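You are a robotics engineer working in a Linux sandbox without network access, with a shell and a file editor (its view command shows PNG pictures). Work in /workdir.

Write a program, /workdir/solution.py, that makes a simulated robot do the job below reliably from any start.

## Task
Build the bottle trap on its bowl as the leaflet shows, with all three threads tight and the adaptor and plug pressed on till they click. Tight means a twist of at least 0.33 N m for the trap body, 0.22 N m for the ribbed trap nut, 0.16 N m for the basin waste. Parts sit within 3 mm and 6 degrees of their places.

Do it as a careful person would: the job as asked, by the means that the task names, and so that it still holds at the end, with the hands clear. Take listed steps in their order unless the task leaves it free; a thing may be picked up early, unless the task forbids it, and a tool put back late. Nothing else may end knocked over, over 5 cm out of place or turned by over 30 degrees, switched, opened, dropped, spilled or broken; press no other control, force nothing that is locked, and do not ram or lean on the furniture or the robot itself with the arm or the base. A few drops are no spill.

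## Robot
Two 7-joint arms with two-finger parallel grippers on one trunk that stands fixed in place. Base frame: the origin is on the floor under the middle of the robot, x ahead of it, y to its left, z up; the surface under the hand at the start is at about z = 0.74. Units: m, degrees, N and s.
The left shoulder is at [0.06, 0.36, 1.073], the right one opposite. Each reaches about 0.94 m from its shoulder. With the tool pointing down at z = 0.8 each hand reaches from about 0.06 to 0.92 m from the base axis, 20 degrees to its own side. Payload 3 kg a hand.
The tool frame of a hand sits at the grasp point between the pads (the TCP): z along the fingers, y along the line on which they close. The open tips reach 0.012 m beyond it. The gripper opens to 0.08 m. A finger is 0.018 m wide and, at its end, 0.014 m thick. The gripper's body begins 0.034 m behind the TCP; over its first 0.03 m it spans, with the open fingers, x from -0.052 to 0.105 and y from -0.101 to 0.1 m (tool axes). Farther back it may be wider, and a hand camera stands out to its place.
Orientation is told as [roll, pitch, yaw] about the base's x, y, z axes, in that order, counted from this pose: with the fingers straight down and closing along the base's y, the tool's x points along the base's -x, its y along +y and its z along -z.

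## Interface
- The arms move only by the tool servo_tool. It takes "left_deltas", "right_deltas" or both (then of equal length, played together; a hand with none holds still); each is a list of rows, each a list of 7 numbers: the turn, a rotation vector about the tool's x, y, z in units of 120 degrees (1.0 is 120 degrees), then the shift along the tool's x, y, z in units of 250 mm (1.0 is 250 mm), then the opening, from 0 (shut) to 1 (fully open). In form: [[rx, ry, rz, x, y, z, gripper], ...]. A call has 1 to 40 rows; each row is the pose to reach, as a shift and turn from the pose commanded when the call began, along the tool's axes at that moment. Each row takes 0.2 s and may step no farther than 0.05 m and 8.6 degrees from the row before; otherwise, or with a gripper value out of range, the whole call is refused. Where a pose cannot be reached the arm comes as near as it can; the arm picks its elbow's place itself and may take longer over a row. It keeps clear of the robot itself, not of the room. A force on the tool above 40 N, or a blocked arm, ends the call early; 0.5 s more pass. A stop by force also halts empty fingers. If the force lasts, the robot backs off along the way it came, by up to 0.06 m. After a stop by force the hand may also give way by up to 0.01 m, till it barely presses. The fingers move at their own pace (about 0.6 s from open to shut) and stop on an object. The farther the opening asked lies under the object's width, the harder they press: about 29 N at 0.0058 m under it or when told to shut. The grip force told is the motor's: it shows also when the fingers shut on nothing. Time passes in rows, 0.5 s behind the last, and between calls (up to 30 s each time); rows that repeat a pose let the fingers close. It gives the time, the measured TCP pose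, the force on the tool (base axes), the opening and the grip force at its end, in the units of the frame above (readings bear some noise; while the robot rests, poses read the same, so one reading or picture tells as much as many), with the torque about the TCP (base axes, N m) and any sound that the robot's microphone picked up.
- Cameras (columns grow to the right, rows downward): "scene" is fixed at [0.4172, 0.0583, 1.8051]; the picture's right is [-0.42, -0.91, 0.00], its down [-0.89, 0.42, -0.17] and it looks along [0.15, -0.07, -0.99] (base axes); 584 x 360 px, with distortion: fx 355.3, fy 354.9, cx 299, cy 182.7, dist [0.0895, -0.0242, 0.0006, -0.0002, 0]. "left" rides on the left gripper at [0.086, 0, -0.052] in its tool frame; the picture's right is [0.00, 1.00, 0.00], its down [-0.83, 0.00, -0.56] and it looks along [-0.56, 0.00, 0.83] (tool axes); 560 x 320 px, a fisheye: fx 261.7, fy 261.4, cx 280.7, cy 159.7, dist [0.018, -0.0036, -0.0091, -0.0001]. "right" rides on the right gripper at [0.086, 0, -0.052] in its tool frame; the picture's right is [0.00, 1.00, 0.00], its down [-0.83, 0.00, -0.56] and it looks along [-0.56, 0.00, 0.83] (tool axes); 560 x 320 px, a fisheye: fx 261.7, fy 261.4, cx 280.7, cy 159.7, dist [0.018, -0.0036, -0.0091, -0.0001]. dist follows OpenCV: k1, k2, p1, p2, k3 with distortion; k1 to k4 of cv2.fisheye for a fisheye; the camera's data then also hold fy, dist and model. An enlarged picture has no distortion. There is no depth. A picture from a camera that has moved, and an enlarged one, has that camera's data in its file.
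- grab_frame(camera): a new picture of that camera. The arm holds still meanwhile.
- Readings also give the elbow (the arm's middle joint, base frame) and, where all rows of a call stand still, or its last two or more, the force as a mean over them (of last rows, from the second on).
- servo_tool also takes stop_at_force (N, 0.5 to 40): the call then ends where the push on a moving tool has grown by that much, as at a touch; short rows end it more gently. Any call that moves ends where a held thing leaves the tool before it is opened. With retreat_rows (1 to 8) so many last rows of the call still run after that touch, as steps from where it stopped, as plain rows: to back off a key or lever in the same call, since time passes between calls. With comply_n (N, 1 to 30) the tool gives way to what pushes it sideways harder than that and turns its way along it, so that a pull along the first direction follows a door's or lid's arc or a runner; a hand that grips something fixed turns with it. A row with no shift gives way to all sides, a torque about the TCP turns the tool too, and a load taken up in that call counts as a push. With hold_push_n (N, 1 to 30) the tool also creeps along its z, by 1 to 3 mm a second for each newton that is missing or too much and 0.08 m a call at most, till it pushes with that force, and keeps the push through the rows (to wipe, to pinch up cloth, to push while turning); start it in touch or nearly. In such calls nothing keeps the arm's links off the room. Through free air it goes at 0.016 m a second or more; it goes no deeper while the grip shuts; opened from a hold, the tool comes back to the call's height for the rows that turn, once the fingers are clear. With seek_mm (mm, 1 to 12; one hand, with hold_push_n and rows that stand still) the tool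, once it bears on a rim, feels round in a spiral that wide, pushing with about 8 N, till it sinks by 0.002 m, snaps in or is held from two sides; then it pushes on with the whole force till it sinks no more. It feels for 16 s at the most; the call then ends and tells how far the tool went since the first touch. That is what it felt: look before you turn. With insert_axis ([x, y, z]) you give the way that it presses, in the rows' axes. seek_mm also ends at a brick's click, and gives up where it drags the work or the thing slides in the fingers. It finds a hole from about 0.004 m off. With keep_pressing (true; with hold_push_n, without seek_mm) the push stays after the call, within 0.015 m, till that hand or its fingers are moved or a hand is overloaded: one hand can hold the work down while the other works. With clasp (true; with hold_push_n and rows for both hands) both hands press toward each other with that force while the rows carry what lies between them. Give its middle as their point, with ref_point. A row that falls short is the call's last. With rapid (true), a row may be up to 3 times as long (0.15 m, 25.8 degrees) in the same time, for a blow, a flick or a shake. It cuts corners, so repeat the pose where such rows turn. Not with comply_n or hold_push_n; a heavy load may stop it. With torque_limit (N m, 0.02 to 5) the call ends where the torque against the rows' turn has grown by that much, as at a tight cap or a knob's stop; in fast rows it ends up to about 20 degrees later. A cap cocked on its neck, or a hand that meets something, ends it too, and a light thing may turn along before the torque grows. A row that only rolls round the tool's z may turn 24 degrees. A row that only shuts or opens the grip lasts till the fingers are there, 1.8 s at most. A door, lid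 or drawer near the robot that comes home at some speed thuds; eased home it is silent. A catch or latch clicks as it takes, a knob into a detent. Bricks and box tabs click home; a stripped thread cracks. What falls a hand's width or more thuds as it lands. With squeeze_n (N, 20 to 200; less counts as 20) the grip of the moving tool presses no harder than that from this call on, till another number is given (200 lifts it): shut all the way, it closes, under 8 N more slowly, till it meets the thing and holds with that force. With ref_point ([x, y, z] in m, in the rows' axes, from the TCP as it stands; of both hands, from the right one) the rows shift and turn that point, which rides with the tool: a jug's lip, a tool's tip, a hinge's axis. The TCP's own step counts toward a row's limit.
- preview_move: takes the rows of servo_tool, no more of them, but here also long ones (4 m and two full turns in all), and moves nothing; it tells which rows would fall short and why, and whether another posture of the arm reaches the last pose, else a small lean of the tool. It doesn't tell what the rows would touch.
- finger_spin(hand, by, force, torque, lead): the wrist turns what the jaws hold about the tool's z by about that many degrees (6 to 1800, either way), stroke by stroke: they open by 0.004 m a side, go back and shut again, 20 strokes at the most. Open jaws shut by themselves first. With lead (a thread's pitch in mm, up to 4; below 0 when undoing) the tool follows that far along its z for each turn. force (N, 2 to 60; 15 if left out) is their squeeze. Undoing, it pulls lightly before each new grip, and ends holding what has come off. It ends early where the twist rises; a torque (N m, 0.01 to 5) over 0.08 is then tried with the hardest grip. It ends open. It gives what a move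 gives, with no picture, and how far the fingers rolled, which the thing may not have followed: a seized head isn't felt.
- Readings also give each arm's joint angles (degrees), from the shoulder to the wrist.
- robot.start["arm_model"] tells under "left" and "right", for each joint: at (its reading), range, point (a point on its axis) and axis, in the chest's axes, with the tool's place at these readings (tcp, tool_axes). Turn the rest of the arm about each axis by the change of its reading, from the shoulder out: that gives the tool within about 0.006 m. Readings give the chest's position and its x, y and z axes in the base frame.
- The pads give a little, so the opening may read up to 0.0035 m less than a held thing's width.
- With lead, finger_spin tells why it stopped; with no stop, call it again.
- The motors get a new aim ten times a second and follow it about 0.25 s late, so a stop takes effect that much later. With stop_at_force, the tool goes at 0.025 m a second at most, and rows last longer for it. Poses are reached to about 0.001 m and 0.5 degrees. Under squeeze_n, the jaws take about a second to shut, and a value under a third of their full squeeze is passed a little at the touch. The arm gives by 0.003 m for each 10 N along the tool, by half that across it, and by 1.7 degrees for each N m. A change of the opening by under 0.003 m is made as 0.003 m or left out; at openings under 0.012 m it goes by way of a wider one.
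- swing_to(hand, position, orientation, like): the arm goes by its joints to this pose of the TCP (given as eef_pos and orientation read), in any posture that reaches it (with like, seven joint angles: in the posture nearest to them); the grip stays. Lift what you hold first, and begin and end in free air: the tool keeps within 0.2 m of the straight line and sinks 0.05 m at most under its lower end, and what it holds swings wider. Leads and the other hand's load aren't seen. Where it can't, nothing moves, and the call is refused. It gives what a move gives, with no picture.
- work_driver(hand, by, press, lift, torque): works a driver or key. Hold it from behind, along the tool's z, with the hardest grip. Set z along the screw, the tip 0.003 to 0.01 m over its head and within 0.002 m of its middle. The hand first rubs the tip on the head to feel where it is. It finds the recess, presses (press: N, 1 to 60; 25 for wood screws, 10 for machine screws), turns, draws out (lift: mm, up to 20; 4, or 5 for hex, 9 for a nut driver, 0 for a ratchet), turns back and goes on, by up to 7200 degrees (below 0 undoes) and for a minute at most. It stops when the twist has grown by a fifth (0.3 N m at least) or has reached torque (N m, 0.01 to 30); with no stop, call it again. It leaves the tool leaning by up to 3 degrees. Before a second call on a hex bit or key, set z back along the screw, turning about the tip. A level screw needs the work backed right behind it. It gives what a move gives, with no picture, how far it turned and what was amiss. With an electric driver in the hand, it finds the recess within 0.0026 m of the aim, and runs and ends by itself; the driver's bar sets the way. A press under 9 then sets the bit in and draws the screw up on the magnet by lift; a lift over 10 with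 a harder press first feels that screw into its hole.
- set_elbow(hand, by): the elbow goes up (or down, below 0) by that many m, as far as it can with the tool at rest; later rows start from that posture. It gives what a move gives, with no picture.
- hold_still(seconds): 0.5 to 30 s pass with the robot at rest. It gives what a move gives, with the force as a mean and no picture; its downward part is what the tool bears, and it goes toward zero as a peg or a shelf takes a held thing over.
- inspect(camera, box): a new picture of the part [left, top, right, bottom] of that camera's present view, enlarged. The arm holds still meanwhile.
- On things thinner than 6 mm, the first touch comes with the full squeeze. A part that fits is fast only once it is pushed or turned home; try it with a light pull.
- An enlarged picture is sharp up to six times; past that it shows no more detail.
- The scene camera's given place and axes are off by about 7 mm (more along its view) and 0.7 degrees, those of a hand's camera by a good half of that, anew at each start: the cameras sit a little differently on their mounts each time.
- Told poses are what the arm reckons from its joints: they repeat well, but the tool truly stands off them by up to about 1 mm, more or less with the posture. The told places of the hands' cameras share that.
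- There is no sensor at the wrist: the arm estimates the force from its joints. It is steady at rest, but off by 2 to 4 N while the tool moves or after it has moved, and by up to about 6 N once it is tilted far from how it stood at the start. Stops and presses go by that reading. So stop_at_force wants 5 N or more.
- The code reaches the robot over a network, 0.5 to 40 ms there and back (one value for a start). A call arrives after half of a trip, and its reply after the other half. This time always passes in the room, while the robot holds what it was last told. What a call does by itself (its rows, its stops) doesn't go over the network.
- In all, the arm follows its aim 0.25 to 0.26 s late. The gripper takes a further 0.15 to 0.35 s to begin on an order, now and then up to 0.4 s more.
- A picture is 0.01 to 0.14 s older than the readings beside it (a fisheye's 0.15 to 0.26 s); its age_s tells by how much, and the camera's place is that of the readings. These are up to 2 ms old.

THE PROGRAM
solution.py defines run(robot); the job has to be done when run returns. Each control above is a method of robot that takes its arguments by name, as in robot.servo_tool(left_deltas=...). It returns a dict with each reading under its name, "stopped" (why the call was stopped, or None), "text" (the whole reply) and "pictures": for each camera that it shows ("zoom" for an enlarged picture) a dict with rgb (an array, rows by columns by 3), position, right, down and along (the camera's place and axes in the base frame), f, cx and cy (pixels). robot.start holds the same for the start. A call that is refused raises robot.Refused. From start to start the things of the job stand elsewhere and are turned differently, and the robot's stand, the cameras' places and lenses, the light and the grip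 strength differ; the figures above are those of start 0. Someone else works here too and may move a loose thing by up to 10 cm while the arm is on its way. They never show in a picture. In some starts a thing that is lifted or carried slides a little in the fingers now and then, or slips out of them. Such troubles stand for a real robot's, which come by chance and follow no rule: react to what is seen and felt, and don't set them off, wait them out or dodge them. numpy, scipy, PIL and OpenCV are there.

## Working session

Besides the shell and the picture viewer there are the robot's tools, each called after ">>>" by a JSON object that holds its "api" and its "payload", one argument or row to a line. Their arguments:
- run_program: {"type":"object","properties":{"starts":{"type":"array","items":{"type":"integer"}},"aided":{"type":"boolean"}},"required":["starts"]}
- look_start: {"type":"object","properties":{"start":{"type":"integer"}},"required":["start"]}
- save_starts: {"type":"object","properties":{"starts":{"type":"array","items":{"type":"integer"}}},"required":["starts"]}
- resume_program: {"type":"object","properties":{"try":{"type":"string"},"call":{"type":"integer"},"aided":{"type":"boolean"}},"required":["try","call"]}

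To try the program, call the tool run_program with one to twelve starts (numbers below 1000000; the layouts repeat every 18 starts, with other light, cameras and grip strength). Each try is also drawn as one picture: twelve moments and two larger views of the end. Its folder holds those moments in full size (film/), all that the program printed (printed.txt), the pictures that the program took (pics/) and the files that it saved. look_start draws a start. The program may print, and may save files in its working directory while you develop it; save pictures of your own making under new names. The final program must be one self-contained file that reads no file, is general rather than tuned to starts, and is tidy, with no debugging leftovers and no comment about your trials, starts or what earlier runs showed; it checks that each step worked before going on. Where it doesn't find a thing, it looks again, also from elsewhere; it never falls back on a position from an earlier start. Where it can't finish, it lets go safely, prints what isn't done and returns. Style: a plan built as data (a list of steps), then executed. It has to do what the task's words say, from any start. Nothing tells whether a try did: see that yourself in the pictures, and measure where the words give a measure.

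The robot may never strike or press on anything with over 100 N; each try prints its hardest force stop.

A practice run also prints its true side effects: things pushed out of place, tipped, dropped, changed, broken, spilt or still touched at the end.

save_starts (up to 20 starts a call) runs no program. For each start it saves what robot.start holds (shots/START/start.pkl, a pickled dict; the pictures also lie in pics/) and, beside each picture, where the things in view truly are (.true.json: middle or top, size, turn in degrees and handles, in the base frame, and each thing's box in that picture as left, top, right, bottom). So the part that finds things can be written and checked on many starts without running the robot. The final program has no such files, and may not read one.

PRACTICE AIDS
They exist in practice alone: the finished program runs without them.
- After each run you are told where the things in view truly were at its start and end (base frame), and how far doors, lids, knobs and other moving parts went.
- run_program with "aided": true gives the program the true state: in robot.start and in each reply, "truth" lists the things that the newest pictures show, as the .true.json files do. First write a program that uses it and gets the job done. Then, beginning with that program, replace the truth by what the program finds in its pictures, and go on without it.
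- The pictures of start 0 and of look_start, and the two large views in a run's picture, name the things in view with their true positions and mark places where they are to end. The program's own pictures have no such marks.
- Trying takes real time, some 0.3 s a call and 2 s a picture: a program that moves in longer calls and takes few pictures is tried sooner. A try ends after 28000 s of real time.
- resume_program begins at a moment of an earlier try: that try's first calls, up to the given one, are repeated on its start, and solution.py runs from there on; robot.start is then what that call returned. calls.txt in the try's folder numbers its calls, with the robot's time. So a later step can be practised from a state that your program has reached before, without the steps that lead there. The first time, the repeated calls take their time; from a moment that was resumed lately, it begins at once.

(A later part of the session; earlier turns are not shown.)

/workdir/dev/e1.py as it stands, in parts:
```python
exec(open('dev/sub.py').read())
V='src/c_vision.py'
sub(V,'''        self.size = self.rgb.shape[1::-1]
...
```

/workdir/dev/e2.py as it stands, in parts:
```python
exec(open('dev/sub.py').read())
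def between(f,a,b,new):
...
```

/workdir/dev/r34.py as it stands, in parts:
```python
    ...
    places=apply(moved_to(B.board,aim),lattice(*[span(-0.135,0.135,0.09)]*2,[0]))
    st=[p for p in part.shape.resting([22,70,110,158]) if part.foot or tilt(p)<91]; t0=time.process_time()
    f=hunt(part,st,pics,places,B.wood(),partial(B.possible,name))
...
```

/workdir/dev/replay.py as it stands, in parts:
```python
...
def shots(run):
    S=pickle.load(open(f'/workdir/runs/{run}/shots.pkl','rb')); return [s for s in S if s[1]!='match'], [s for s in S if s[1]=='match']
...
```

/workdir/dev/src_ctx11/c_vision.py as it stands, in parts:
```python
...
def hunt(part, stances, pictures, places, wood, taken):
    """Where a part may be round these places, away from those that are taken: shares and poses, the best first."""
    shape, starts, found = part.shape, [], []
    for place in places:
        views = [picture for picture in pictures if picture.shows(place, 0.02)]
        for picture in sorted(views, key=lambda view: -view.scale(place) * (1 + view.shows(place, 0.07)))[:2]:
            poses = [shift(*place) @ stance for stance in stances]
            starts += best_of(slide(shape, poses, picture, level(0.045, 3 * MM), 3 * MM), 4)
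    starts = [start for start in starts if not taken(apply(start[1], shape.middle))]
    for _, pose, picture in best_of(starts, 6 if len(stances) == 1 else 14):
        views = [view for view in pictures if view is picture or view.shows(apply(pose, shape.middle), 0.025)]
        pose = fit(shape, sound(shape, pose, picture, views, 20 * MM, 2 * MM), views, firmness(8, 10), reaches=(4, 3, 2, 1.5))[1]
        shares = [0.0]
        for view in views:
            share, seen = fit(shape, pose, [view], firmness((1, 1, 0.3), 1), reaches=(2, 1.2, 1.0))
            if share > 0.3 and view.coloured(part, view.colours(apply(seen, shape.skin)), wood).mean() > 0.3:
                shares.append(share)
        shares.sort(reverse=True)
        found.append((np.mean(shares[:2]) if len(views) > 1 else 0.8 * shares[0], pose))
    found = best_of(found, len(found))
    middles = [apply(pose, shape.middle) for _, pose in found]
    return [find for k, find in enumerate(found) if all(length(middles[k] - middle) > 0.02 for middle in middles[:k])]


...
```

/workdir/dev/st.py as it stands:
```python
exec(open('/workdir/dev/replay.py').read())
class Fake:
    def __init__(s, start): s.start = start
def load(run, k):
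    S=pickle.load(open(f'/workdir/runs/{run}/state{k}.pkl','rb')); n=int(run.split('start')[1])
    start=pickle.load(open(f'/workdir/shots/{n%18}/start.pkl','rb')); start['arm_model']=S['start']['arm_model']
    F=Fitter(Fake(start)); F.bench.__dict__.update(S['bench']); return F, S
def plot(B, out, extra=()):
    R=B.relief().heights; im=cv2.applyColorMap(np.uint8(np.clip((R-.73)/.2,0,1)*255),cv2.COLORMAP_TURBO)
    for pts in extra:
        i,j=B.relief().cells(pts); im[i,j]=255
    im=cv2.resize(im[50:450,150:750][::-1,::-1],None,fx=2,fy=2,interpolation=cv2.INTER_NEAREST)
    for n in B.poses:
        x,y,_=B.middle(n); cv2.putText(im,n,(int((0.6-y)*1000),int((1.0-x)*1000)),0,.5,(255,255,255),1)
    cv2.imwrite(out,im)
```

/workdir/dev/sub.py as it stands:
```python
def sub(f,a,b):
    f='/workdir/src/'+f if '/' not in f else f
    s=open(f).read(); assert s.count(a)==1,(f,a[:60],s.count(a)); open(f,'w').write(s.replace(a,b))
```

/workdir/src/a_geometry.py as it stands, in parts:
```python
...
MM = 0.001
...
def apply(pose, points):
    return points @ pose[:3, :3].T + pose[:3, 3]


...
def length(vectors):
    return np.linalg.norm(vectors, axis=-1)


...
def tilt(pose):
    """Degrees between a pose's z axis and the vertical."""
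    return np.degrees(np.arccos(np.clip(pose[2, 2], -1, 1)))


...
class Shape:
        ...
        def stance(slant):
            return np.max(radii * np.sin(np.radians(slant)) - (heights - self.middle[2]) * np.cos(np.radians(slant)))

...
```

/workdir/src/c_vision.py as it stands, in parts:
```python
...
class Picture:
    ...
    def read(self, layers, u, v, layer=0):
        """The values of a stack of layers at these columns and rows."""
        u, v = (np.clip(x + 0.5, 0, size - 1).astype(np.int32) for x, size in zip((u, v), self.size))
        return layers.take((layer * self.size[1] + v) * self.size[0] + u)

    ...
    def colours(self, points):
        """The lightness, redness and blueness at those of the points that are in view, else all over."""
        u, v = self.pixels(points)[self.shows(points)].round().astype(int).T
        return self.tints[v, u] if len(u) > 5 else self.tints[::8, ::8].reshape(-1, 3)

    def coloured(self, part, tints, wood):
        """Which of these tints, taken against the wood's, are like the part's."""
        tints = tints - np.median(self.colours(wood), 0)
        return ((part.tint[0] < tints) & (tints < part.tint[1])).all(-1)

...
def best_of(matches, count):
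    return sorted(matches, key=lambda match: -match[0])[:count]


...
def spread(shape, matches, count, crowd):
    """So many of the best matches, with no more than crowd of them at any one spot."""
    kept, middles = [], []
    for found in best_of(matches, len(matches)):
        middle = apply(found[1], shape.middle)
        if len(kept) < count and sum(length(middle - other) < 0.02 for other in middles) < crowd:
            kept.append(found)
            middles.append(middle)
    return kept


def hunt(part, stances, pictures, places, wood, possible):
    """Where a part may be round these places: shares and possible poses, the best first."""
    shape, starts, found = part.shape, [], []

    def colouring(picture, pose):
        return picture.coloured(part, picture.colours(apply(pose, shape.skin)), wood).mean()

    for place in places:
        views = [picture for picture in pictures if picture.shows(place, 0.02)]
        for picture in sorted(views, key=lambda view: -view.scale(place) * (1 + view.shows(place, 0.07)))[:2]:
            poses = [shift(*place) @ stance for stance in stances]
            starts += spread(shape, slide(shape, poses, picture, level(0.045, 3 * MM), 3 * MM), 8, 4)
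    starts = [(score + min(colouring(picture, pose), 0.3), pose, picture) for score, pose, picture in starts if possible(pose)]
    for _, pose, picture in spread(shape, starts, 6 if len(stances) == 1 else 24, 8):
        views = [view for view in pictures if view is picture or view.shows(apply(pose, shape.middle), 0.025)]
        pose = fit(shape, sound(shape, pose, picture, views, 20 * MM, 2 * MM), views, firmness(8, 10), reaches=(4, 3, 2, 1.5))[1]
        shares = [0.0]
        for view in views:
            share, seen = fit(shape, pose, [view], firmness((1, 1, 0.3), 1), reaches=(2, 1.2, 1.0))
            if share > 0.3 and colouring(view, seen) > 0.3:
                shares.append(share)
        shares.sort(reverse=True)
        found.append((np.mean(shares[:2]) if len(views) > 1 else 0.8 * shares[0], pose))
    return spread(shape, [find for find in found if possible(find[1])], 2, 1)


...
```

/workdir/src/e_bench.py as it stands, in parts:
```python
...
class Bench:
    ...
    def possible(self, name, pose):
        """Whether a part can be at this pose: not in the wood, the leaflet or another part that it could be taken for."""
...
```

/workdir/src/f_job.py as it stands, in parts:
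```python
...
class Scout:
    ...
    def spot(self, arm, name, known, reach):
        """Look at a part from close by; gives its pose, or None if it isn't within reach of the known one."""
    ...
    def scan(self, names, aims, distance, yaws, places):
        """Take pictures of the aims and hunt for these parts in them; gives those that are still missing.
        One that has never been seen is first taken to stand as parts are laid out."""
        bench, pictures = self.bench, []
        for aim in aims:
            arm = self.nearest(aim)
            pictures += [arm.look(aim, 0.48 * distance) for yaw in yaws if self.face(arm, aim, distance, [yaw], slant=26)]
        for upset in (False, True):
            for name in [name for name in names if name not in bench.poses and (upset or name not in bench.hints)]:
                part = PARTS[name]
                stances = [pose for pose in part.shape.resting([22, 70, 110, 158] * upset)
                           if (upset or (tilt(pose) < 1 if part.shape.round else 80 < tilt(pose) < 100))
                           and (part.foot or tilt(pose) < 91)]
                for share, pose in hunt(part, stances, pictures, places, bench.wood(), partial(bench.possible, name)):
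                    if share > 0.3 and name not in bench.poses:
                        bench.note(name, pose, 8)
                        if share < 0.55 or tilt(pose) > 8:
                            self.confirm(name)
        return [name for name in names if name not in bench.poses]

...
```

```bash
cd /workdir && cat > /tmp/e3.py <<'E'
exec(open('dev/sub.py').read())
sub('c_vision.py','''    shape, starts, found = part.shape, [], []

    def colouring(picture, pose):
        return picture.coloured(part, picture.colours(apply(pose, shape.skin)), wood).mean()

    for place in places:
''','''    shape, starts, found = part.shape, [], []
    for place in places:
''')
sub('c_vision.py','''    starts = [(score + min(colouring(picture, pose), 0.3), pose, picture) for score, pose, picture in starts if possible(pose)]
    for _, pose, picture in spread(shape, starts, 6 if len(stances) == 1 else 24, 8):
''','''    for _, pose, picture in spread(shape, [start for start in starts if possible(start[1])], 6 if len(stances) == 1 else 36, 6):
''')
sub('c_vision.py','''            if share > 0.3 and colouring(view, seen) > 0.3:''','''            if share > 0.3 and view.coloured(part, view.colours(apply(seen, shape.skin)), wood).mean() > 0.3:''')
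E
python3 /tmp/e3.py
(OMP_NUM_THREADS=1 python3 dev/r34.py 0 > /tmp/h0.txt 2>&1 &  OMP_NUM_THREADS=1 python3 dev/r34.py 1 > /tmp/h1.txt 2>&1; wait); sort /tmp/h0.txt /tmp/h1.txt > /tmp/hB.txt
diff <(sed 's/), (.*//; s/\] [0-9]*$//' /tmp/hA.txt) <(sed 's/), (.*//; s/\] [0-9]*$//' /tmp/hB.txt) | grep '^[<>]' | sed 's/_start/_/; s/\.0//g' | cut -c1-120
```

```text
< 050_334 367 plug tilt 49 seen [2] off 70 [(0.65, [-0, 1, -0], 49
> 050_334 367 plug tilt 49 seen [2] off 70 [(0.35, [142, -97, -12], 49
< 053_336 308 plug tilt 180 seen [2] off 93 [(0.74, [0, -2, -2], 179
> 053_336 308 plug tilt 180 seen [2] off 93 [(0.74, [0, -2, -2], 180
< 053_338 372 pipe tilt 0 seen [2] off 30 [(0.9, [1, -0, -0], 0
> 053_338 372 pipe tilt 0 seen [2] off 30 [(0.89, [1, -0, -0], 0
< 053_338 58 nut tilt 0 seen [2] off 38 [(0.81, [2, -0, 0], 0
> 053_338 58 nut tilt 0 seen [2] off 38 [(0.79, [2, -0, 0], 1
< 053_339 95 cone tilt 0 seen [2] off 115 [(0.91, [1, -0, 1], 1
> 053_339 95 cone tilt 0 seen [2] off 115 [(0.89, [1, -0, 0], 1
< 053_341 105 adaptor tilt 0 seen [2] off 113 [(0.68, [-0, -0, -0], 1
> 053_341 105 adaptor tilt 0 seen [2] off 113 [(0.34, [1, 1, 3], 155
< 053_341 196 dip tilt 0 seen [2] off 19 [(0.84, [-0, -1, 0], 2
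> 053_341 196 dip tilt 0 seen [2] off 19 [(0.83, [-0, -1, -0], 0
< 053_342 134 plug tilt 55 seen [2] off 87 [
> 053_342 134 plug tilt 55 seen [2] off 87 [(0.39, [197, -152, -5], 45
< 053_346 96 dip tilt 0 seen [2] off 83 [(0.78, [0, -0, -0], 1
< 053_347 115 body tilt 91 seen [1] off 176 [(0.31, [-1, 1, -1], 77
< 053_347 157 slip tilt 12 seen [2] off 64 [(0.71, [-1, -0, 1], 14
< 053_347 192 cone tilt 7 seen [2] off 88 [(0.93, [-1, -1, -1], 8
> 053_346 96 dip tilt 0 seen [2] off 83 [(0.77, [0, 0, -0], 1
> 053_347 115 body tilt 91 seen [1] off 176 [(0.38, [172, 215, 9], 65
> 053_347 157 slip tilt 12 seen [2] off 64 [(0.71, [-1, -0, 0], 15
> 053_347 192 cone tilt 7 seen [2] off 88 [(0.93, [-1, -0, -1], 9
< 053_347 275 seal tilt 39 seen [2] off 93 [(0, [79, -173, 13], 19
> 053_347 275 seal tilt 39 seen [2] off 93 [(0.42, [-28, -12, 7], 93
```

```bash
cd /workdir && cat > /tmp/e4.py <<'E'
exec(open('dev/sub.py').read())
sub('c_vision.py','''    """So many of the best matches, with no more than crowd of them at any one spot."""
    kept, middles = [], []
    for found in best_of(matches, len(matches)):
        middle = apply(found[1], shape.middle)
        if len(kept) < count and sum(length(middle - other) < 0.02 for other in middles) < crowd:
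            kept.append(found)
            middles.append(middle)
    return kept
''','''    """So many of the best matches, with no more than crowd of them at one spot and in one stance."""
    kept, marks = [], []
    for found in best_of(matches, len(matches)):
        mark = np.r_[apply(found[1], shape.middle) / 0.025, tilt(found[1]) / 15]
        if len(kept) < count and sum(length(mark - other) < 1 for other in marks) < crowd:
            kept.append(found)
            marks.append(mark)
    return kept
''')
sub('c_vision.py','''3 * MM), 3 * MM), 8, 4)''','''3 * MM), 3 * MM), 8, 2)''')
sub('c_vision.py','''6 if len(stances) == 1 else 36, 6):''','''6 if len(stances) == 1 else 32, 4):''')
E
python3 /tmp/e4.py
(OMP_NUM_THREADS=1 python3 dev/r34.py 0 > /tmp/h0.txt 2>&1 &  OMP_NUM_THREADS=1 python3 dev/r34.py 1 > /tmp/h1.txt 2>&1; wait); sort /tmp/h0.txt /tmp/h1.txt > /tmp/hB.txt
cat > dev/cmp34.py <<'E'
import re,sys
def rd(f):
    o={}
    for l in open(f):
        k=' '.join(l.split()[:5]); m=re.findall(r'\(([\d.]+), \[(.*?)\], (\d+)\)',l); tl=int(l.split()[4])
        o[k]=[(float(s),round(sum(float(x)**2 for x in e.split(','))**.5),int(t)) for s,e,t in m]
    return o
A,B=rd(sys.argv[1]),rd(sys.argv[2])
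for k in A:
    a,b=(A[k]+[(0,999,0)])[0],(B[k]+[(0,999,0)])[0]
    if abs(a[0]-b[0])>.05 or abs(a[1]-b[1])>4 or abs(a[2]-b[2])>6 or b[1]>8: print(k,A[k],B[k])
E
python3 dev/cmp34.py /tmp/hA.txt /tmp/hB.txt; awk '{print $NF}' /tmp/hB.txt | sort -n | tail -1
```

```text
044_start252 78 seal tilt 39 [(0.29, 12, 74), (0.0, 116, 90)] [(0.29, 12, 74), (0.21, 109, 22)]
050_start330 184 body tilt 91 [(0.0, 1160, 92), (0.0, 1147, 92)] [(0.0, 1160, 92), (0.0, 1147, 92)]
053_start336 414 adaptor tilt 80 [(0.21, 891, 81), (0.0, 922, 81)] [(0.26, 1075, 105), (0.21, 891, 81)]
053_start338 453 body tilt 91 [(0.0, 1227, 22), (0.0, 1206, 156)] [(0.0, 1227, 22), (0.0, 1206, 156)]
053_start342 134 plug tilt 55 [] []
053_start347 115 body tilt 91 [(0.31, 2, 77), (0.25, 260, 159)] [(0.41, 3, 92), (0.38, 275, 65)]
053_start347 275 seal tilt 39 [(0.0, 191, 19), (0.0, 222, 0)] [(0.42, 31, 93), (0.4, 50, 94)]
22
```

```bash
cd /workdir && awk '/^\[2(6[5-9]|[7-9][0-9]) |^\[3[01][0-9] /' runs/053_start347/log.txt | grep -v '  \. ' | cut -c1-170 | head -30; cat > dev/r35.py <<'E'
exec(open('/workdir/dev/st.py').read())
ims=[]
for run,c in (('053_start347',275),('044_start252',78)):
    P=[s for s in shots(run)[0] if s[0]<=c][-2:]
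    ims+=[cv2.resize(cv2.imdecode(s[2]['rgb'],1)[...,::-1],(400,400)) for s in P]
cv2.imwrite('view/a.png',np.hstack(ims))
E
python3 dev/r35.py
```

```text
[271 580s] TOSSED seal [624.4  87.2 864.2]
[271 580s] MISHAP the bowl seal slipped out of the fingers
[271 580s] === 7 toss seal 6 (try 1) real 910s cpu 71s
[275 587s] hunt seal x1 0.17 0s err [  0.6  -5.8 -15.7] tilt 3/39 true [613. 117. 771.] yaw -80.0 ft [0.745, 0.796] [0.0, np.float64(0.0)]
[275 587s] hunt seal x73 0.46 3s err [-0.2  0.3 -3.1] tilt 32/39 true [613. 117. 771.] yaw -80.0 ft [0.745, 0.796] [np.float64(0.43), np.float64(0.36)]
[277 597s] ov067_seal share 0.69 moved [ 7.9 -7.1  0.2] err [ 7.9 -6.8 -2.9] tilt 40/39 true [613. 117. 771.] yaw -80.0 ft [0.745, 0.796]
[277 597s] choose seal seat   None
[277 597s] choose seal    None
[277 597s] choose seal  flip  None
[277 597s] choose seal seat  tight None
[277 597s] choose seal   tight None
[277 597s] choose seal  flip tight None
[277 597s] choose seal    ('right', 0, -24.5, [0.71, 0.71, 0.0])
[277 597s] choose pipe    ('right', 0, 0, [0.5, 0.87, 0.0])
[277 597s] choose pipe    ('right', 0, 0, [0.5, 0.87, 0.0])
[281 612s] ov068_pipe share 0.12 moved [ 0.9 -0.5 -0.2] err [ 4.8 27.1 28.3] tilt 1/90 true [602.  86. 767.] yaw 177.0 ft [0.745, 0.789]
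[286 628s] hunt pipe x1 0.00 0s err [-40.8 129.5  51.1] tilt 1/90 true [602.  86. 767.] yaw 177.0 ft [0.745, 0.789] [np.float64(0.0), np.float64(0.0)]
[286 628s] hunt pipe x73 0.71 2s err [ 0.4 -0.5  0.2] tilt 90/90 true [602.  86. 767.] yaw 177.0 ft [0.745, 0.789] [np.float64(0.25), np.float64(0.17)]
[288 632s] ov069_pipe share 0.83 moved [-0.4 -0.3  1.3] err [ 0.1 -0.8  0.9] tilt 90/90 true [602.  86. 767.] yaw 177.0 ft [0.745, 0.789]
[288 632s] choose pipe    ('left', -60, 0, [-1.0, 0.0, 0.0])
[291 638s] ov070_pipe share 0.84 moved [ 0.4  0.3 -0.8] err [ 0.3 -0.6  0.9] tilt 89/90 true [602.  86. 767.] yaw 177.0 ft [0.745, 0.789]
[295 646s] MISHAP the inlet pipe can't be set down as it is held
[296 657s] END real 1015s cpu 86s
```

View /workdir/view/a.png

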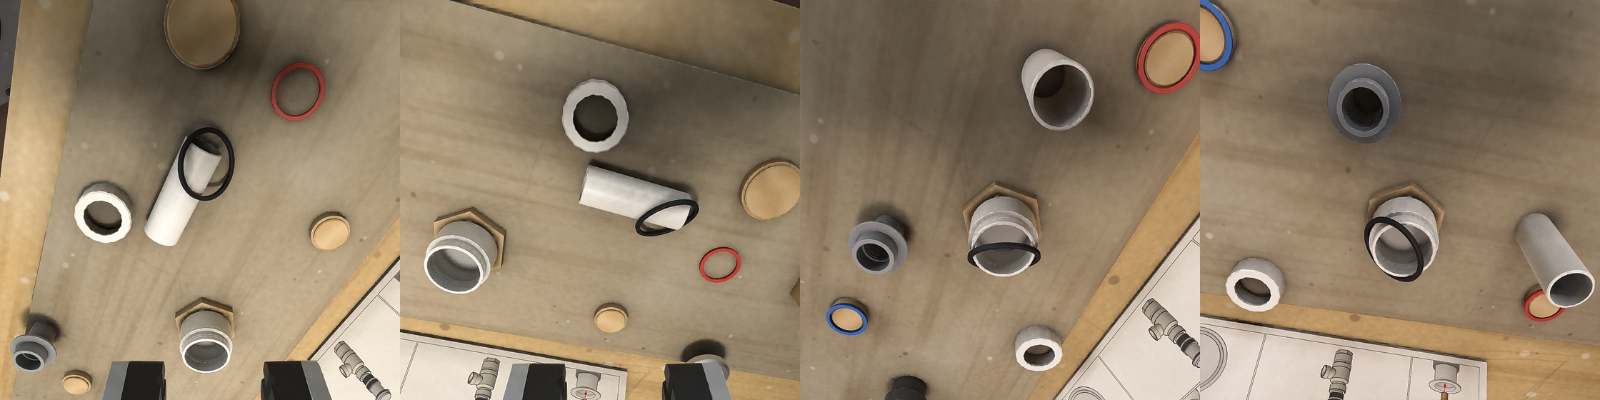

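```bash
cd /workdir && sed -i 's/\[22, 70, 110, 158\]/[22, 42, 70, 110, 158]/' src/f_job.py && sed -i 's/\[22,70,110,158\]/[22,42,70,110,158]/' dev/r34.py
(OMP_NUM_THREADS=1 python3 dev/r34.py 0 > /tmp/h0.txt 2>&1 &  OMP_NUM_THREADS=1 python3 dev/r34.py 1 > /tmp/h1.txt 2>&1; wait); sort /tmp/h0.txt /tmp/h1.txt > /tmp/hC.txt; python3 dev/cmp34.py /tmp/hB.txt /tmp/hC.txt
```

```text
044_start252 78 seal tilt 39 [(0.29, 12, 74), (0.21, 109, 22)] [(0.29, 12, 74), (0.0, 146, 44)]
050_start330 184 body tilt 91 [(0.0, 1160, 92), (0.0, 1147, 92)] [(0.29, 1335, 41), (0.21, 1337, 41)]
053_start336 414 adaptor tilt 80 [(0.26, 1075, 105), (0.21, 891, 81)] [(0.21, 891, 81), (0.0, 1026, 42)]
053_start338 453 body tilt 91 [(0.0, 1227, 22), (0.0, 1206, 156)] [(0.0, 1227, 22), (0.0, 1206, 156)]
053_start342 134 plug tilt 55 [] []
053_start347 115 body tilt 91 [(0.41, 3, 92), (0.38, 275, 65)] [(0.42, 226, 47), (0.31, 2, 77)]
053_start347 275 seal tilt 39 [(0.42, 31, 93), (0.4, 50, 94)] [(0.72, 175, 42), (0.68, 258, 42)]
```

```bash
cd /workdir && sed -i 's/\[22, 42, 70, 110, 158\]/[22, 70, 110, 158]/' src/f_job.py && sed -i 's/\[22,42,70,110,158\]/[22,70,110,158]/' dev/r34.py
grep -n "leeway" src/*.py; awk '/toss slip/{on=1} on' runs/053_start336/log.txt | cut -c1-190 | sed -n 14,50p
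```

```text
src/f_job.py:69:    def rate(self, arm, poses, opening, meant=(), leeway=0.0, approach=UP * HOVER, margin=ROOMY):
src/f_job.py:72:        The hand keeps the margin, a third of it from the parts that are meant, and may sink into things by leeway."""
src/f_job.py:75:        free, costs = room + leeway > 1.5 * MM, np.full(len(poses), np.inf)
src/f_job.py:79:            costs[free] = (strains.mean(0) + 2 * (others.clearance(poses, points, 16 * MM) + leeway < 0)
src/f_job.py:88:            costs = self.rate(arm, poses, arm.width, leeway=-0.01, approach=UP * 0.01)
src/f_job.py:237:        leeway = 0.01 * bool(PARTS[name].wall)
src/f_job.py:242:        costs = self.rate(arm, poses, opening, self.bench.stack, leeway, UP * 0.09) + 10 * (poses @ held)[:, 0, 2]
[364 818s] === 9 toss slip 8 (try 1) real 1178s cpu 114s
[365 825s]   . l servo29 [687.1 126.3 996.9] [  0.2   0.1 -63.9] w63.6 g0 F[ 1.7  1.5 -0.1] Tz-0.04 q7 -29 
[367 829s]   . l servo16 [657.4  58.5 996.4] [-0.3  0.3 16.7] w63.6 g0 F[1.6 2.2 1.1] Tz0.01 q7 53 
[368 829s] hunt slip x1 0.83 0s err [ 1.  -2.6 -1.8] tilt 1/0 true [730. 115. 754.] yaw -91.0 ft [0.752, 0.756] [np.float64(0.0)]
[368 829s] choose slip seat   ('left', 0, -16.6, [0.26, 0.97, 0.0])
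[369 833s]   . l servo12 [726.6  97.  830.6] [ -0.3   0.1 -14.9] w63.6 g0 F[1.4 1.4 2.5] Tz0.05 q7 22 
[370 834s]   . l servo2 [726.5  97.  830.5] [ -0.3   0.1 -14.9] w66.7 g0 F[1.5 1.3 2.6] Tz0.06 q7 22 
[371 834s] ov088_slip share 0.94 moved [-0.4  1.1  0.1] err [ 0.6 -1.4 -0.1] tilt 1/0 true [730. 115. 754.] yaw -91.0 ft [0.752, 0.756]
[372 836s]   . l servo2 [726.6  97.  830.5] [ -0.3   0.1 -14.9] w14.3 g0 F[1.5 1.3 2.6] Tz0.06 q7 22 
[373 837s]   . l servo2 [726.6  97.5 806.1] [ -0.3   0.1 -14.8] w14.3 g0 F[1.1 1.3 1.3] Tz0.06 q7 22 
[374 841s]   . l servo19 [726.5  97.5 770.4] [ -0.3   0.1 -14.9] w14.3 g0 F[2.  0.3 3.8] Tz0.04 q7 22 stopped in row 14 (left hand): TOUCH
[375 842s]   . l servo8 [726.9  97.  770.1] [ -0.5   0.  -14.9] w14.3 g0 F[0.1 2.3 3.7] Tz0.01 q7 22 stopped in row 5 (left hand): TOUCH
[376 844s]   . l servo5 [725.8  97.8 820.1] [ -0.3   0.1 -14.9] w14.3 g0 F[ 0.7 -0.2  0.4] Tz0.08 q7 21 
[376 844s] MISHAP the fingers met something on their way to the slip ring
[376 844s] === 9 toss slip 8 (try 2) real 1207s cpu 116s
[377 847s]   . l servo16 [701.3 164.1 996.6] [ -0.3   0.2 -59.9] w14.3 g0 F[-0.5  1.1  1.2] Tz0.00 q7 -29 
[379 851s]   . l servo16 [675.4  93.9 996.4] [ 0.1  0.  20. ] w14.3 g0 F[2.6 1.9 0.4] Tz0.07 q7 53 
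[380 851s] hunt slip x1 0.77 0s err [ 0.5 -2.6 -0.2] tilt 4/0 true [730. 115. 754.] yaw -91.0 ft [0.752, 0.756] [np.float64(0.0), np.float64(0.0)]
[380 851s] choose slip seat   ('left', 0, -16.6, [0.5, 0.87, 0.0])
[381 856s]   . l servo14 [722.2  97.7 830.7] [ -0.4   0.1 -29.9] w14.3 g0 F[2.4 0.7 0.2] Tz-0.13 q7 8 
[382 858s]   . l servo2 [722.2  98.2 830.9] [  0.   -0.2 -29.8] w66.2 g0 F[0.1 0.7 0.7] Tz0.10 q7 8 
[383 858s] ov089_slip share 0.92 moved [-0.1  1.4 -0.3] err [ 0.4 -1.3 -0.4] tilt 1/0 true [730. 115. 754.] yaw -91.0 ft [0.752, 0.756]
[384 860s]   . l servo2 [722.2  98.2 830.9] [  0.   -0.2 -29.8] w13.6 g0 F[0.1 0.8 0.7] Tz0.10 q7 8 
[385 861s]   . l servo2 [722.1  99.4 806. ] [ -0.1   0.1 -29.9] w13.6 g0 F[1.4 0.7 2.9] Tz0.06 q7 8 
[386 864s]   . l servo19 [722.3  99.  770.5] [ -0.5   0.  -30. ] w13.6 g0 F[-0.5  0.1  4.2] Tz0.14 q7 8 stopped in row 16 (left hand): TOUCH
[387 866s]   . l servo8 [722.4  98.8 770.2] [ -0.7  -0.1 -30.1] w13.6 g0 F[1.3 0.1 3. ] Tz-0.02 q7 8 stopped in row 5 (left hand): TOUCH
[388 868s]   . l servo5 [722.2 100.  820.4] [  0.1   0.1 -30.1] w13.6 g0 F[ 0.5  0.7 -0.6] Tz0.15 q7 7 
[388 868s] MISHAP the fingers met something on their way to the slip ring
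[388 868s] === 9 toss slip 8 (try 3) real 1237s cpu 118s
[389 871s]   . l servo13 [701.2 165.1 996.6] [ -0.3  -0.1 -60.1] w13.6 g0 F[ 1.5 -1.8 -0.3] Tz0.01 q7 -29 
[391 874s]   . l servo16 [675.7  93.7 996.4] [ 0.   0.  19.9] w13.6 g0 F[1.8 1.4 3.4] Tz0.14 q7 53 
[392 874s] hunt slip x1 0.80 0s err [ 0.7 -2.5 -1.2] tilt 2/0 true [730. 115. 754.] yaw -91.0 ft [0.752, 0.756] [np.float64(0.0), np.float64(0.0)]
[392 874s] choose slip seat   ('left', 0, -16.6, [0.5, 0.87, 0.0])
[393 879s]   . l servo14 [722.4  98.8 831.6] [ -0.2   0.  -29.9] w13.6 g0 F[ 2.  -0.3  3.2] Tz-0.02 q7 8 
[394 881s]   . l servo2 [722.2  98.1 830.8] [ -0.2  -0.1 -29.9] w66.0 g0 F[2.4 0.2 2. ] Tz0.04 q7 8 
[395 881s] ov090_slip share 0.93 moved [-0.   1.2 -0.1] err [ 0.7 -1.2 -0.2] tilt 1/0 true [730. 115. 754.] yaw -91.0 ft [0.752, 0.756]
[396 883s]   . l servo2 [722.3  98.1 830.8] [ -0.2  -0.1 -29.9] w14.3 g0 F[2.4 0.2 2. ] Tz0.04 q7 8 
```

```bash
cd /workdir && awk '/toss waste/{on=1} on' runs/053_start344/log.txt | cut -c1-250 | sed -n 14,46p; grep -B8 -A3 "fell short" runs/053_start345/log.txt | cut -c1-250 | head -30
```

```text
[329 762s] === 8 toss waste 7 (try 1) real 1128s cpu 81s
[330 767s]   . l servo23 [560.1 179.3 996.6] [  0.1  -0.1 -64.3] w80.1 g0 F[ 0.8 -0.6 -0.5] Tz-0.05 q7 -39 
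[332 771s]   . l servo18 [529.6 110.5 997.4] [-0.2  0.1 16. ] w80.1 g0 F[ 1.6 -1.5  0.2] Tz-0.10 q7 47 
[333 771s] hunt waste x1 0.00 0s err [110.3  -9.1 -11.8] tilt 3/79 true [562. 187. 776.] yaw -145.0 ft [0.732, 0.82] [np.float64(0.0), np.float64(0.0)]
[333 771s] hunt waste x122 0.54 4s err [ 0.1  0.  -3. ] tilt 78/79 true [562. 187. 776.] yaw -145.0 ft [0.732, 0.82] [np.float64(0.22), np.float64(0.0)]
[334 780s]   . l servo14 [548.5 184.2 868.5] [-0.4 -0.2 10.9] w80.1 g0 F[ 0.  -0.4  0.2] Tz0.01 q7 50 
[335 780s] ov072_waste share 0.72 moved [0.5 0.2 1.4] err [ 0.6  0.2 -1.6] tilt 78/79 true [562. 187. 776.] yaw -145.0 ft [0.732, 0.82]
[335 780s] choose waste seat   ('left', -30, 0, [-0.71, -0.71, 0.0])
[336 788s]   . l servo31 [545.6 203.9 851.4] [  0.4  48.6 135.3] w80.1 g0 F[ 1.2  0.5 -1.2] Tz-0.01 q7 101 
[337 789s]   . l servo2 [545.6 203.6 851.8] [  0.4  48.7 135.3] w74.1 g0 F[ 1.3  0.  -0.8] Tz-0.15 q7 101 
[338 789s] ov073_waste share 0.70 moved [-0.4 -0.2  2. ] err [0.1 0.  0.1] tilt 79/79 true [562. 187. 776.] yaw -145.0 ft [0.732, 0.82]
[339 790s]   . l servo2 [545.5 203.7 838.3] [  0.4  48.9 135. ] w74.1 g0 F[ 2.   1.7 -2. ] Tz-0.05 q7 111 left hand out of reach, approached as far as the arm can: row 1 (row 1: joint 6 at its end (1 is at the shoulder); short by 0.01 m and 1.0 degre
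[339 790s] MISHAP the left arm fell short
[339 790s] === 8 toss waste 7 (try 2) real 1165s cpu 88s
[340 799s]   . l servo40 [548.5 220.2 980.2] [ -0.5  -1.2 -42.1] w74.1 g0 F[ 1.9 -0.6  0.1] Tz-0.02 q7 -2 
[341 800s]   . l servo5 [549.2 221.8 996.7] [ -0.1   0.1 -60.1] w74.1 g0 F[ 1.8 -0.5  0.2] Tz-0.15 q7 -17 
[343 806s]   . l servo21 [523.4 151.  996.9] [-0.1  0.  20. ] w74.1 g0 F[-0.1 -0.4 -0.2] Tz-0.04 q7 54 
[344 806s] hunt waste x1 0.00 0s err [-84.6  11.5 -22.4] tilt 2/79 true [562. 187. 776.] yaw -145.0 ft [0.732, 0.82] [0.0, np.float64(0.0)]
[344 806s] hunt waste x122 0.59 4s err [-0.4  0.1 -2. ] tilt 79/79 true [562. 187. 776.] yaw -145.0 ft [0.732, 0.82] [np.float64(0.0)]
[345 814s]   . l servo21 [547.9 184.5 869.2] [-0.1  0.  10.9] w74.1 g0 F[ 1.  -0.7  1.1] Tz-0.21 q7 54 
[346 814s] ov074_waste share 0.76 moved [0.2 0.1 1.4] err [-0.2  0.2 -0.5] tilt 79/79 true [562. 187. 776.] yaw -145.0 ft [0.732, 0.82]
[346 814s] choose waste seat   ('left', -30, 0, [-0.71, -0.71, 0.0])
[347 823s]   . l servo32 [544.2 204.9 852.6] [  0.1  48.6 134.7] w74.1 g0 F[ 1.6  1.3 -0.3] Tz-0.15 q7 99 
[348 823s] ov075_waste share 0.65 moved [0.2 0.1 0.7] err [-0.   0.3  0.1] tilt 79/79 true [562. 187. 776.] yaw -145.0 ft [0.732, 0.82]
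[349 824s]   . l servo2 [546.2 205.6 829.1] [  0.9  48.7 135.3] w74.1 g0 F[ 3.2  0.6 -0.1] Tz-0.19 q7 119 
[350 825s]   . l servo20 [544.5 206.  826.5] [  0.9  48.7 135.3] w74.1 g0 F[ 3.3  1.4 -0.4] Tz-0.13 q7 119 left hand out of reach, approached as far as the arm can: row 2 (row 2: joint 6, 7 at its end (1 is at the shoulder); short by 0.004 m and 1.0 
[351 826s]   . l servo19 [545.4 206.1 821.3] [  0.9  48.7 134.8] w74.1 g0 F[ 1.8  0.9 -1. ] Tz-0.15 q7 119 left hand out of reach, approached as far as the arm can: row 3 (row 3: joint 6, 7 at its end (1 is at the shoulder); short by 0.003 m and 0.0 
[352 828s]   . l servo5 [545.7 206.4 871. ] [  1.   48.6 134.8] w74.1 g0 F[ 2.5  0.5 -0.9] Tz-0.18 q7 112 
[352 828s] MISHAP the fingers met something on their way to the basin waste
[352 828s] === 8 toss waste 7 (try 3) real 1209s cpu 95s
[353 837s]   . l servo40 [549.6 219.6 983.4] [ -1.1  -0.8 -41.8] w74.1 g0 F[ 0.3 -0.3 -0.1] Tz-0.03 q7 -0 
[354 838s]   . l servo5 [549.5 221.4 996.5] [ -0.1   0.  -59.7] w74.1 g0 F[0.8 0.4 0. ] Tz-0.08 q7 -15 
[356 843s]   . l servo20 [523.8 150.2 997. ] [ 0.3  0.2 20. ] w74.1 g0 F[ 1.5 -1.8  0.6] Tz-0.04 q7 53 
```

```bash
cd /workdir && python3 - <<'E'
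import pickle,numpy as np
s=pickle.load(open('shots/0/start.pkl','rb')); print(s['arm_model']['left']['range'])
E
grep -l "out of reach" runs/0[345]*/log.txt | xargs grep -c "out of reach"; grep -c " swing" runs/04[47]*/log.txt runs/05[03]*/log.txt | awk -F: '$2>1' | tr '\n' ' '; grep -B6 -A2 "fell short" runs/053_start345/log.txt | cut -c1-330; cat dev/r26.py | head -30
```

```text
[[-164.0, 164.0], [-99.0, 99.0], [-164.0, 164.0], [6.0, 174.0], [-164.0, 164.0], [-33.0, 179.0], [-209.0, 119.0]]
runs/035_start205/log.txt:2
runs/035_start209/log.txt:2
runs/035_start211/log.txt:1
runs/039_start241/log.txt:2
runs/053_start344/log.txt:5
runs/053_start345/log.txt:2
runs/044_start243/log.txt:2 runs/044_start244/log.txt:2 runs/044_start245/log.txt:2 runs/044_start246/log.txt:2 runs/044_start247/log.txt:2 runs/044_start248/log.txt:2 runs/044_start249/log.txt:2 runs/044_start250/log.txt:2 runs/044_start253/log.txt:2 runs/044_start260/log.txt:2 exec(open('/workdir/dev/r23.py').read().split("if sys.argv[1]")[0])
F,S=load('050_start330',4); B=F.bench; B.poses['body']=np.load('dev/body330.npy')
for w,h in F.ways_out('body'): print(w.round(2).tolist(),round(float(h),1))
for _ in range(3):
    if takeable(F,'body'): break
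    print(dry_nudge(F,'body'))
F,S=load('047_start323',16); F.bench.poses['plug']=np.load('dev/plug323.npy'); print(takeable(F,'plug'),dry_nudge(F,'plug'))
```

```bash
cd /workdir && grep -B7 -A3 "out of reach" runs/053_start345/log.txt | cut -c1-330 | head -24; grep "out of reach" runs/039_start241/log.txt runs/035_start20[59]/log.txt | cut -c1-330; cat dev/r28.py; cat dev/r23.py
```

```text
[89 235s] ov035_body share 0.76 moved [ 1.2 -0.8  1. ] err [ 0.2 -0.5  0.5] tilt 92/92 true [418. 317. 821.] yaw -67.0 ft [0.787, 0.856]
[89 235s] ov036_body share 0.64 moved [ 0.3 -0.5 -0.4] err [-0.4 -0.6  0.2] tilt 90/92 true [418. 317. 821.] yaw -67.0 ft [0.787, 0.856]
[90 237s]   . l servo4 [380.2 317.  795.9] [  -0.1   15.  -156.9] w39.0 g34 F[ 0.2 -1.2 -1.3] Tz-0.14 q7 111 
[91 240s]   . l servo8 [380.  318.3 786.6] [   0.1   15.4 -156. ] w39.0 g34 F[1.4 1.6 1.7] Tz-0.21 q7 104 stopped in row 8 (left hand): TOUCH
[92 241s]   . l servo2 [380.4 316.7 786.6] [   0.    15.4 -156.5] w55.0 g0 F[ 0.2 -1.6  0.9] Tz-0.04 q7 103 
[93 242s]   . l servo4 [379.8 317.1 816.5] [   0.1   15.4 -156.5] w55.0 g0 F[ 1.1 -1.  -1.5] Tz-0.05 q7 95 
[93 242s] choose body seat   ('right', 60, 0, [-0.5, 0.87, 0.0])
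[94 248s]   . l servo40 [370.7 433.1 975.6] [-20.7  39.5 101.7] w55.0 g0 F[ 0.6 -1.8  0.5] Tz0.15 q7 -85 left hand out of reach, approached as far as the arm can: row 26 (row 26: joint 5, 6 at its end (1 is at the shoulder); short by 0.009 m and 4.0 degrees)
[95 249s]   . l servo5 [371.2 432.  978.2] [-20.6  39.6 101.8] w55.0 g0 F[ 0.2 -1.7 -1.6] Tz0.11 q7 -85 left hand out of reach, approached as far as the arm can: row 1 (row 1: joint 5, 6 at its end (1 is at the shoulder); short by 0.012 m and 0.0 degrees)
[96 254s]   . l swing0 [ 359.7  560.2 1260.7] [ 0.  -0.1 30.2] w55.0 g0 F[ 1.2 -0.3 -0.9] Tz0.03 q7 -5 
[97 255s]   . l servo5 [ 359.9  560.  1150.1] [ 0.  -0.1 30.1] w55.0 g0 F[-0.1 -0.4  0.8] Tz0.07 q7 -4 
[98 263s]   . r servo34 [380.9 316.2 855.7] [  0.1 -31.1  22.9] w80.0 g0 F[-1.9 -1.2  2. ] Tz-0.16 q7 48 
runs/039_start241/log.txt:[351 901s]   . l servo39 [ 726.3   11.1 1011. ] [-16.9  18.1  -6.2] w73.2 g0 F[-1.1 -0.4 -0.1] Tz-0.03 q7 25 left hand out of reach, approached as far as the arm can: row 10 (row 10: the arm is stretched; short by 0.004 m and 5.0 degrees)
runs/039_start241/log.txt:[352 901s]   . l servo5 [ 725.1   11.  1018.2] [-16.9  18.   -6.2] w73.2 g0 F[ 0.2  1.7 -0.4] Tz0.00 q7 25 left hand out of reach, approached as far as the arm can: row 1 (row 1: the arm is stretched; short by 0.008 m and 0.0 degrees)
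runs/035_start205/log.txt:[303 812s]   . l servo40 [ 724.9   12.8 1010.2] [-16.   18.5  -5.2] w73.5 g0 F[0.4 0.6 1.3] Tz-0.20 q7 26 left hand out of reach, approached as far as the arm can: row 10 (row 10: the arm is stretched; short by 0.004 m and 5.0 degrees)
runs/035_start205/log.txt:[304 813s]   . l servo5 [ 723.5   13.4 1025.4] [-16.1  18.3  -5.1] w73.5 g0 F[-1.2  1.1  0.9] Tz-0.11 q7 26 left hand out of reach, approached as far as the arm can: row 2 (row 2: the arm is stretched; short by 0.015 m and 0.0 degrees)
runs/035_start209/log.txt:[260 691s]   . l servo30 [ 675.2  -83.9 1018.2] [-16.5   3.2 -53. ] w73.5 g0 F[-1.6 -0.1  1.2] Tz0.06 q7 -15 left hand out of reach, approached as far as the arm can: row 6 (row 6: the arm is stretched; short by 0.004 m and 7.0 degrees)
runs/035_start209/log.txt:[261 691s]   . l servo5 [ 674.7  -83.  1025.4] [-16.5   3.2 -53. ] w73.5 g0 F[-1.3 -0.4  0.8] Tz-0.01 q7 -15 left hand out of reach, approached as far as the arm can: row 1 (row 1: the arm is stretched; short by 0.007 m and 0.0 degrees)
exec(open('/workdir/dev/r23.py').read().split("if sys.argv[1]")[0])
rng=np.random.default_rng(int(sys.argv[1]))
for name in sys.argv[2:]:
    sh=PARTS[name].shape; kinds={}
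    for p in sh.resting([]): kinds.setdefault(round(tilt(p)),[]).append(p)
    for t,st in kinds.items():
        if PARTS[name].wall and t>5: continue
        out=[]
        for r in ('324','325','326','327','329','331','332','333','335')*(2 if 20<t<160 else 1):
            F,S=load('050_start'+r,K[name]); B=F.bench; del B.poses[name]; R=B.relief()
            while True:
                p=apply(B.board,np.array([rng.uniform(-.22,.25),rng.uniform(-.48,.48),0])); p[2]=TABLE if B.off_board(p) else .752
                pose=shift(*p)@st[rng.integers(len(st))]; sk=apply(pose,sh.skin)
                if (R.height(sk,0)<sk[:,2]+.001).all(): break
            B.poses[name]=pose; log=[]
            for _ in range(4):
                if takeable(F,name): break
                log.append(dry_nudge(F,name))
                if log[-1]=='NOPUSH': break
            out.append('.' if not log else f"[{(apply(inverse(B.board),p)[:2]*1e3).round()} x{p[0]*1e3:.0f} {len(log)} {log[-1].split()[-1]}]")
        print(name,t,' '.join(out),flush=True)
exec(open('/workdir/dev/st.py').read())
K={s.name:i for i,s in enumerate(PLAN) if isinstance(s,Put)}
def takeable(F,name): return any(F.choose(name,None,f,m) for m in (ROOMY,TIGHT) for f in (False,True))
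def dry_nudge(F,name):
    B=F.bench; pose=B.poses[name]; goals=[]
    F.travel=lambda arm,g:None
    for a in F.arms:
        a.set_jaws=lambda *k:None; a.rise=lambda h:None; a.feel=lambda g,f:(goals.append(g),{'stopped':None})[1]
    t=time.process_time()
    try: F.nudge(name)
    except Mishap: return 'NOPUSH'
    push=(goals[1]-goals[0])[:3,3]; B.poses[name]=shift(*unit(push)*NUDGE)@pose
    return f"lean {180-tilt(goals[0]):.0f} tip {goals[0][2,3]*1e3-12:.0f} way {np.degrees(np.arctan2(push[1],push[0])):.0f} {time.process_time()-t:.0f}s -> {takeable(F,name)}"
if sys.argv[1]=='0':
    F,S=load('047_start323',16); F.bench.poses['plug']=np.load('dev/plug323.npy'); print(takeable(F,'plug'),dry_nudge(F,'plug')); sys.exit()
rng=np.random.default_rng(int(sys.argv[1]))
for name in sys.argv[2:]:
    sh=PARTS[name].shape; kinds={}
    for p in sh.resting([]): kinds.setdefault(round(tilt(p)),[]).append(p)
    for t,st in kinds.items():
        if t in (0,180) and name in('plug','waste','pipe','dip','body','cone') : continue
        out=[]
        for r in ('312','314','317','323')*2:
            F,S=load('047_start'+r,K[name]); B=F.bench; del B.poses[name]; R=B.relief()
            while True:
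                p=apply(B.board,np.array([rng.uniform(-.16,.09),rng.uniform(-.42,.42),0])); pose=shift(*p)@st[rng.integers(len(st))]; sk=apply(pose,sh.skin)
                if (R.height(sk,0)<sk[:,2]+.001).all() and (R.height(sk,.005)>sk[:,2]+.002).any(): break
            B.poses[name]=pose
            out.append('.' if takeable(F,name) else f"[{(apply(inverse(B.board),p)[:2]*1e3).round()} {dry_nudge(F,name)}]")
        print(name,t,' '.join(out),flush=True)
```

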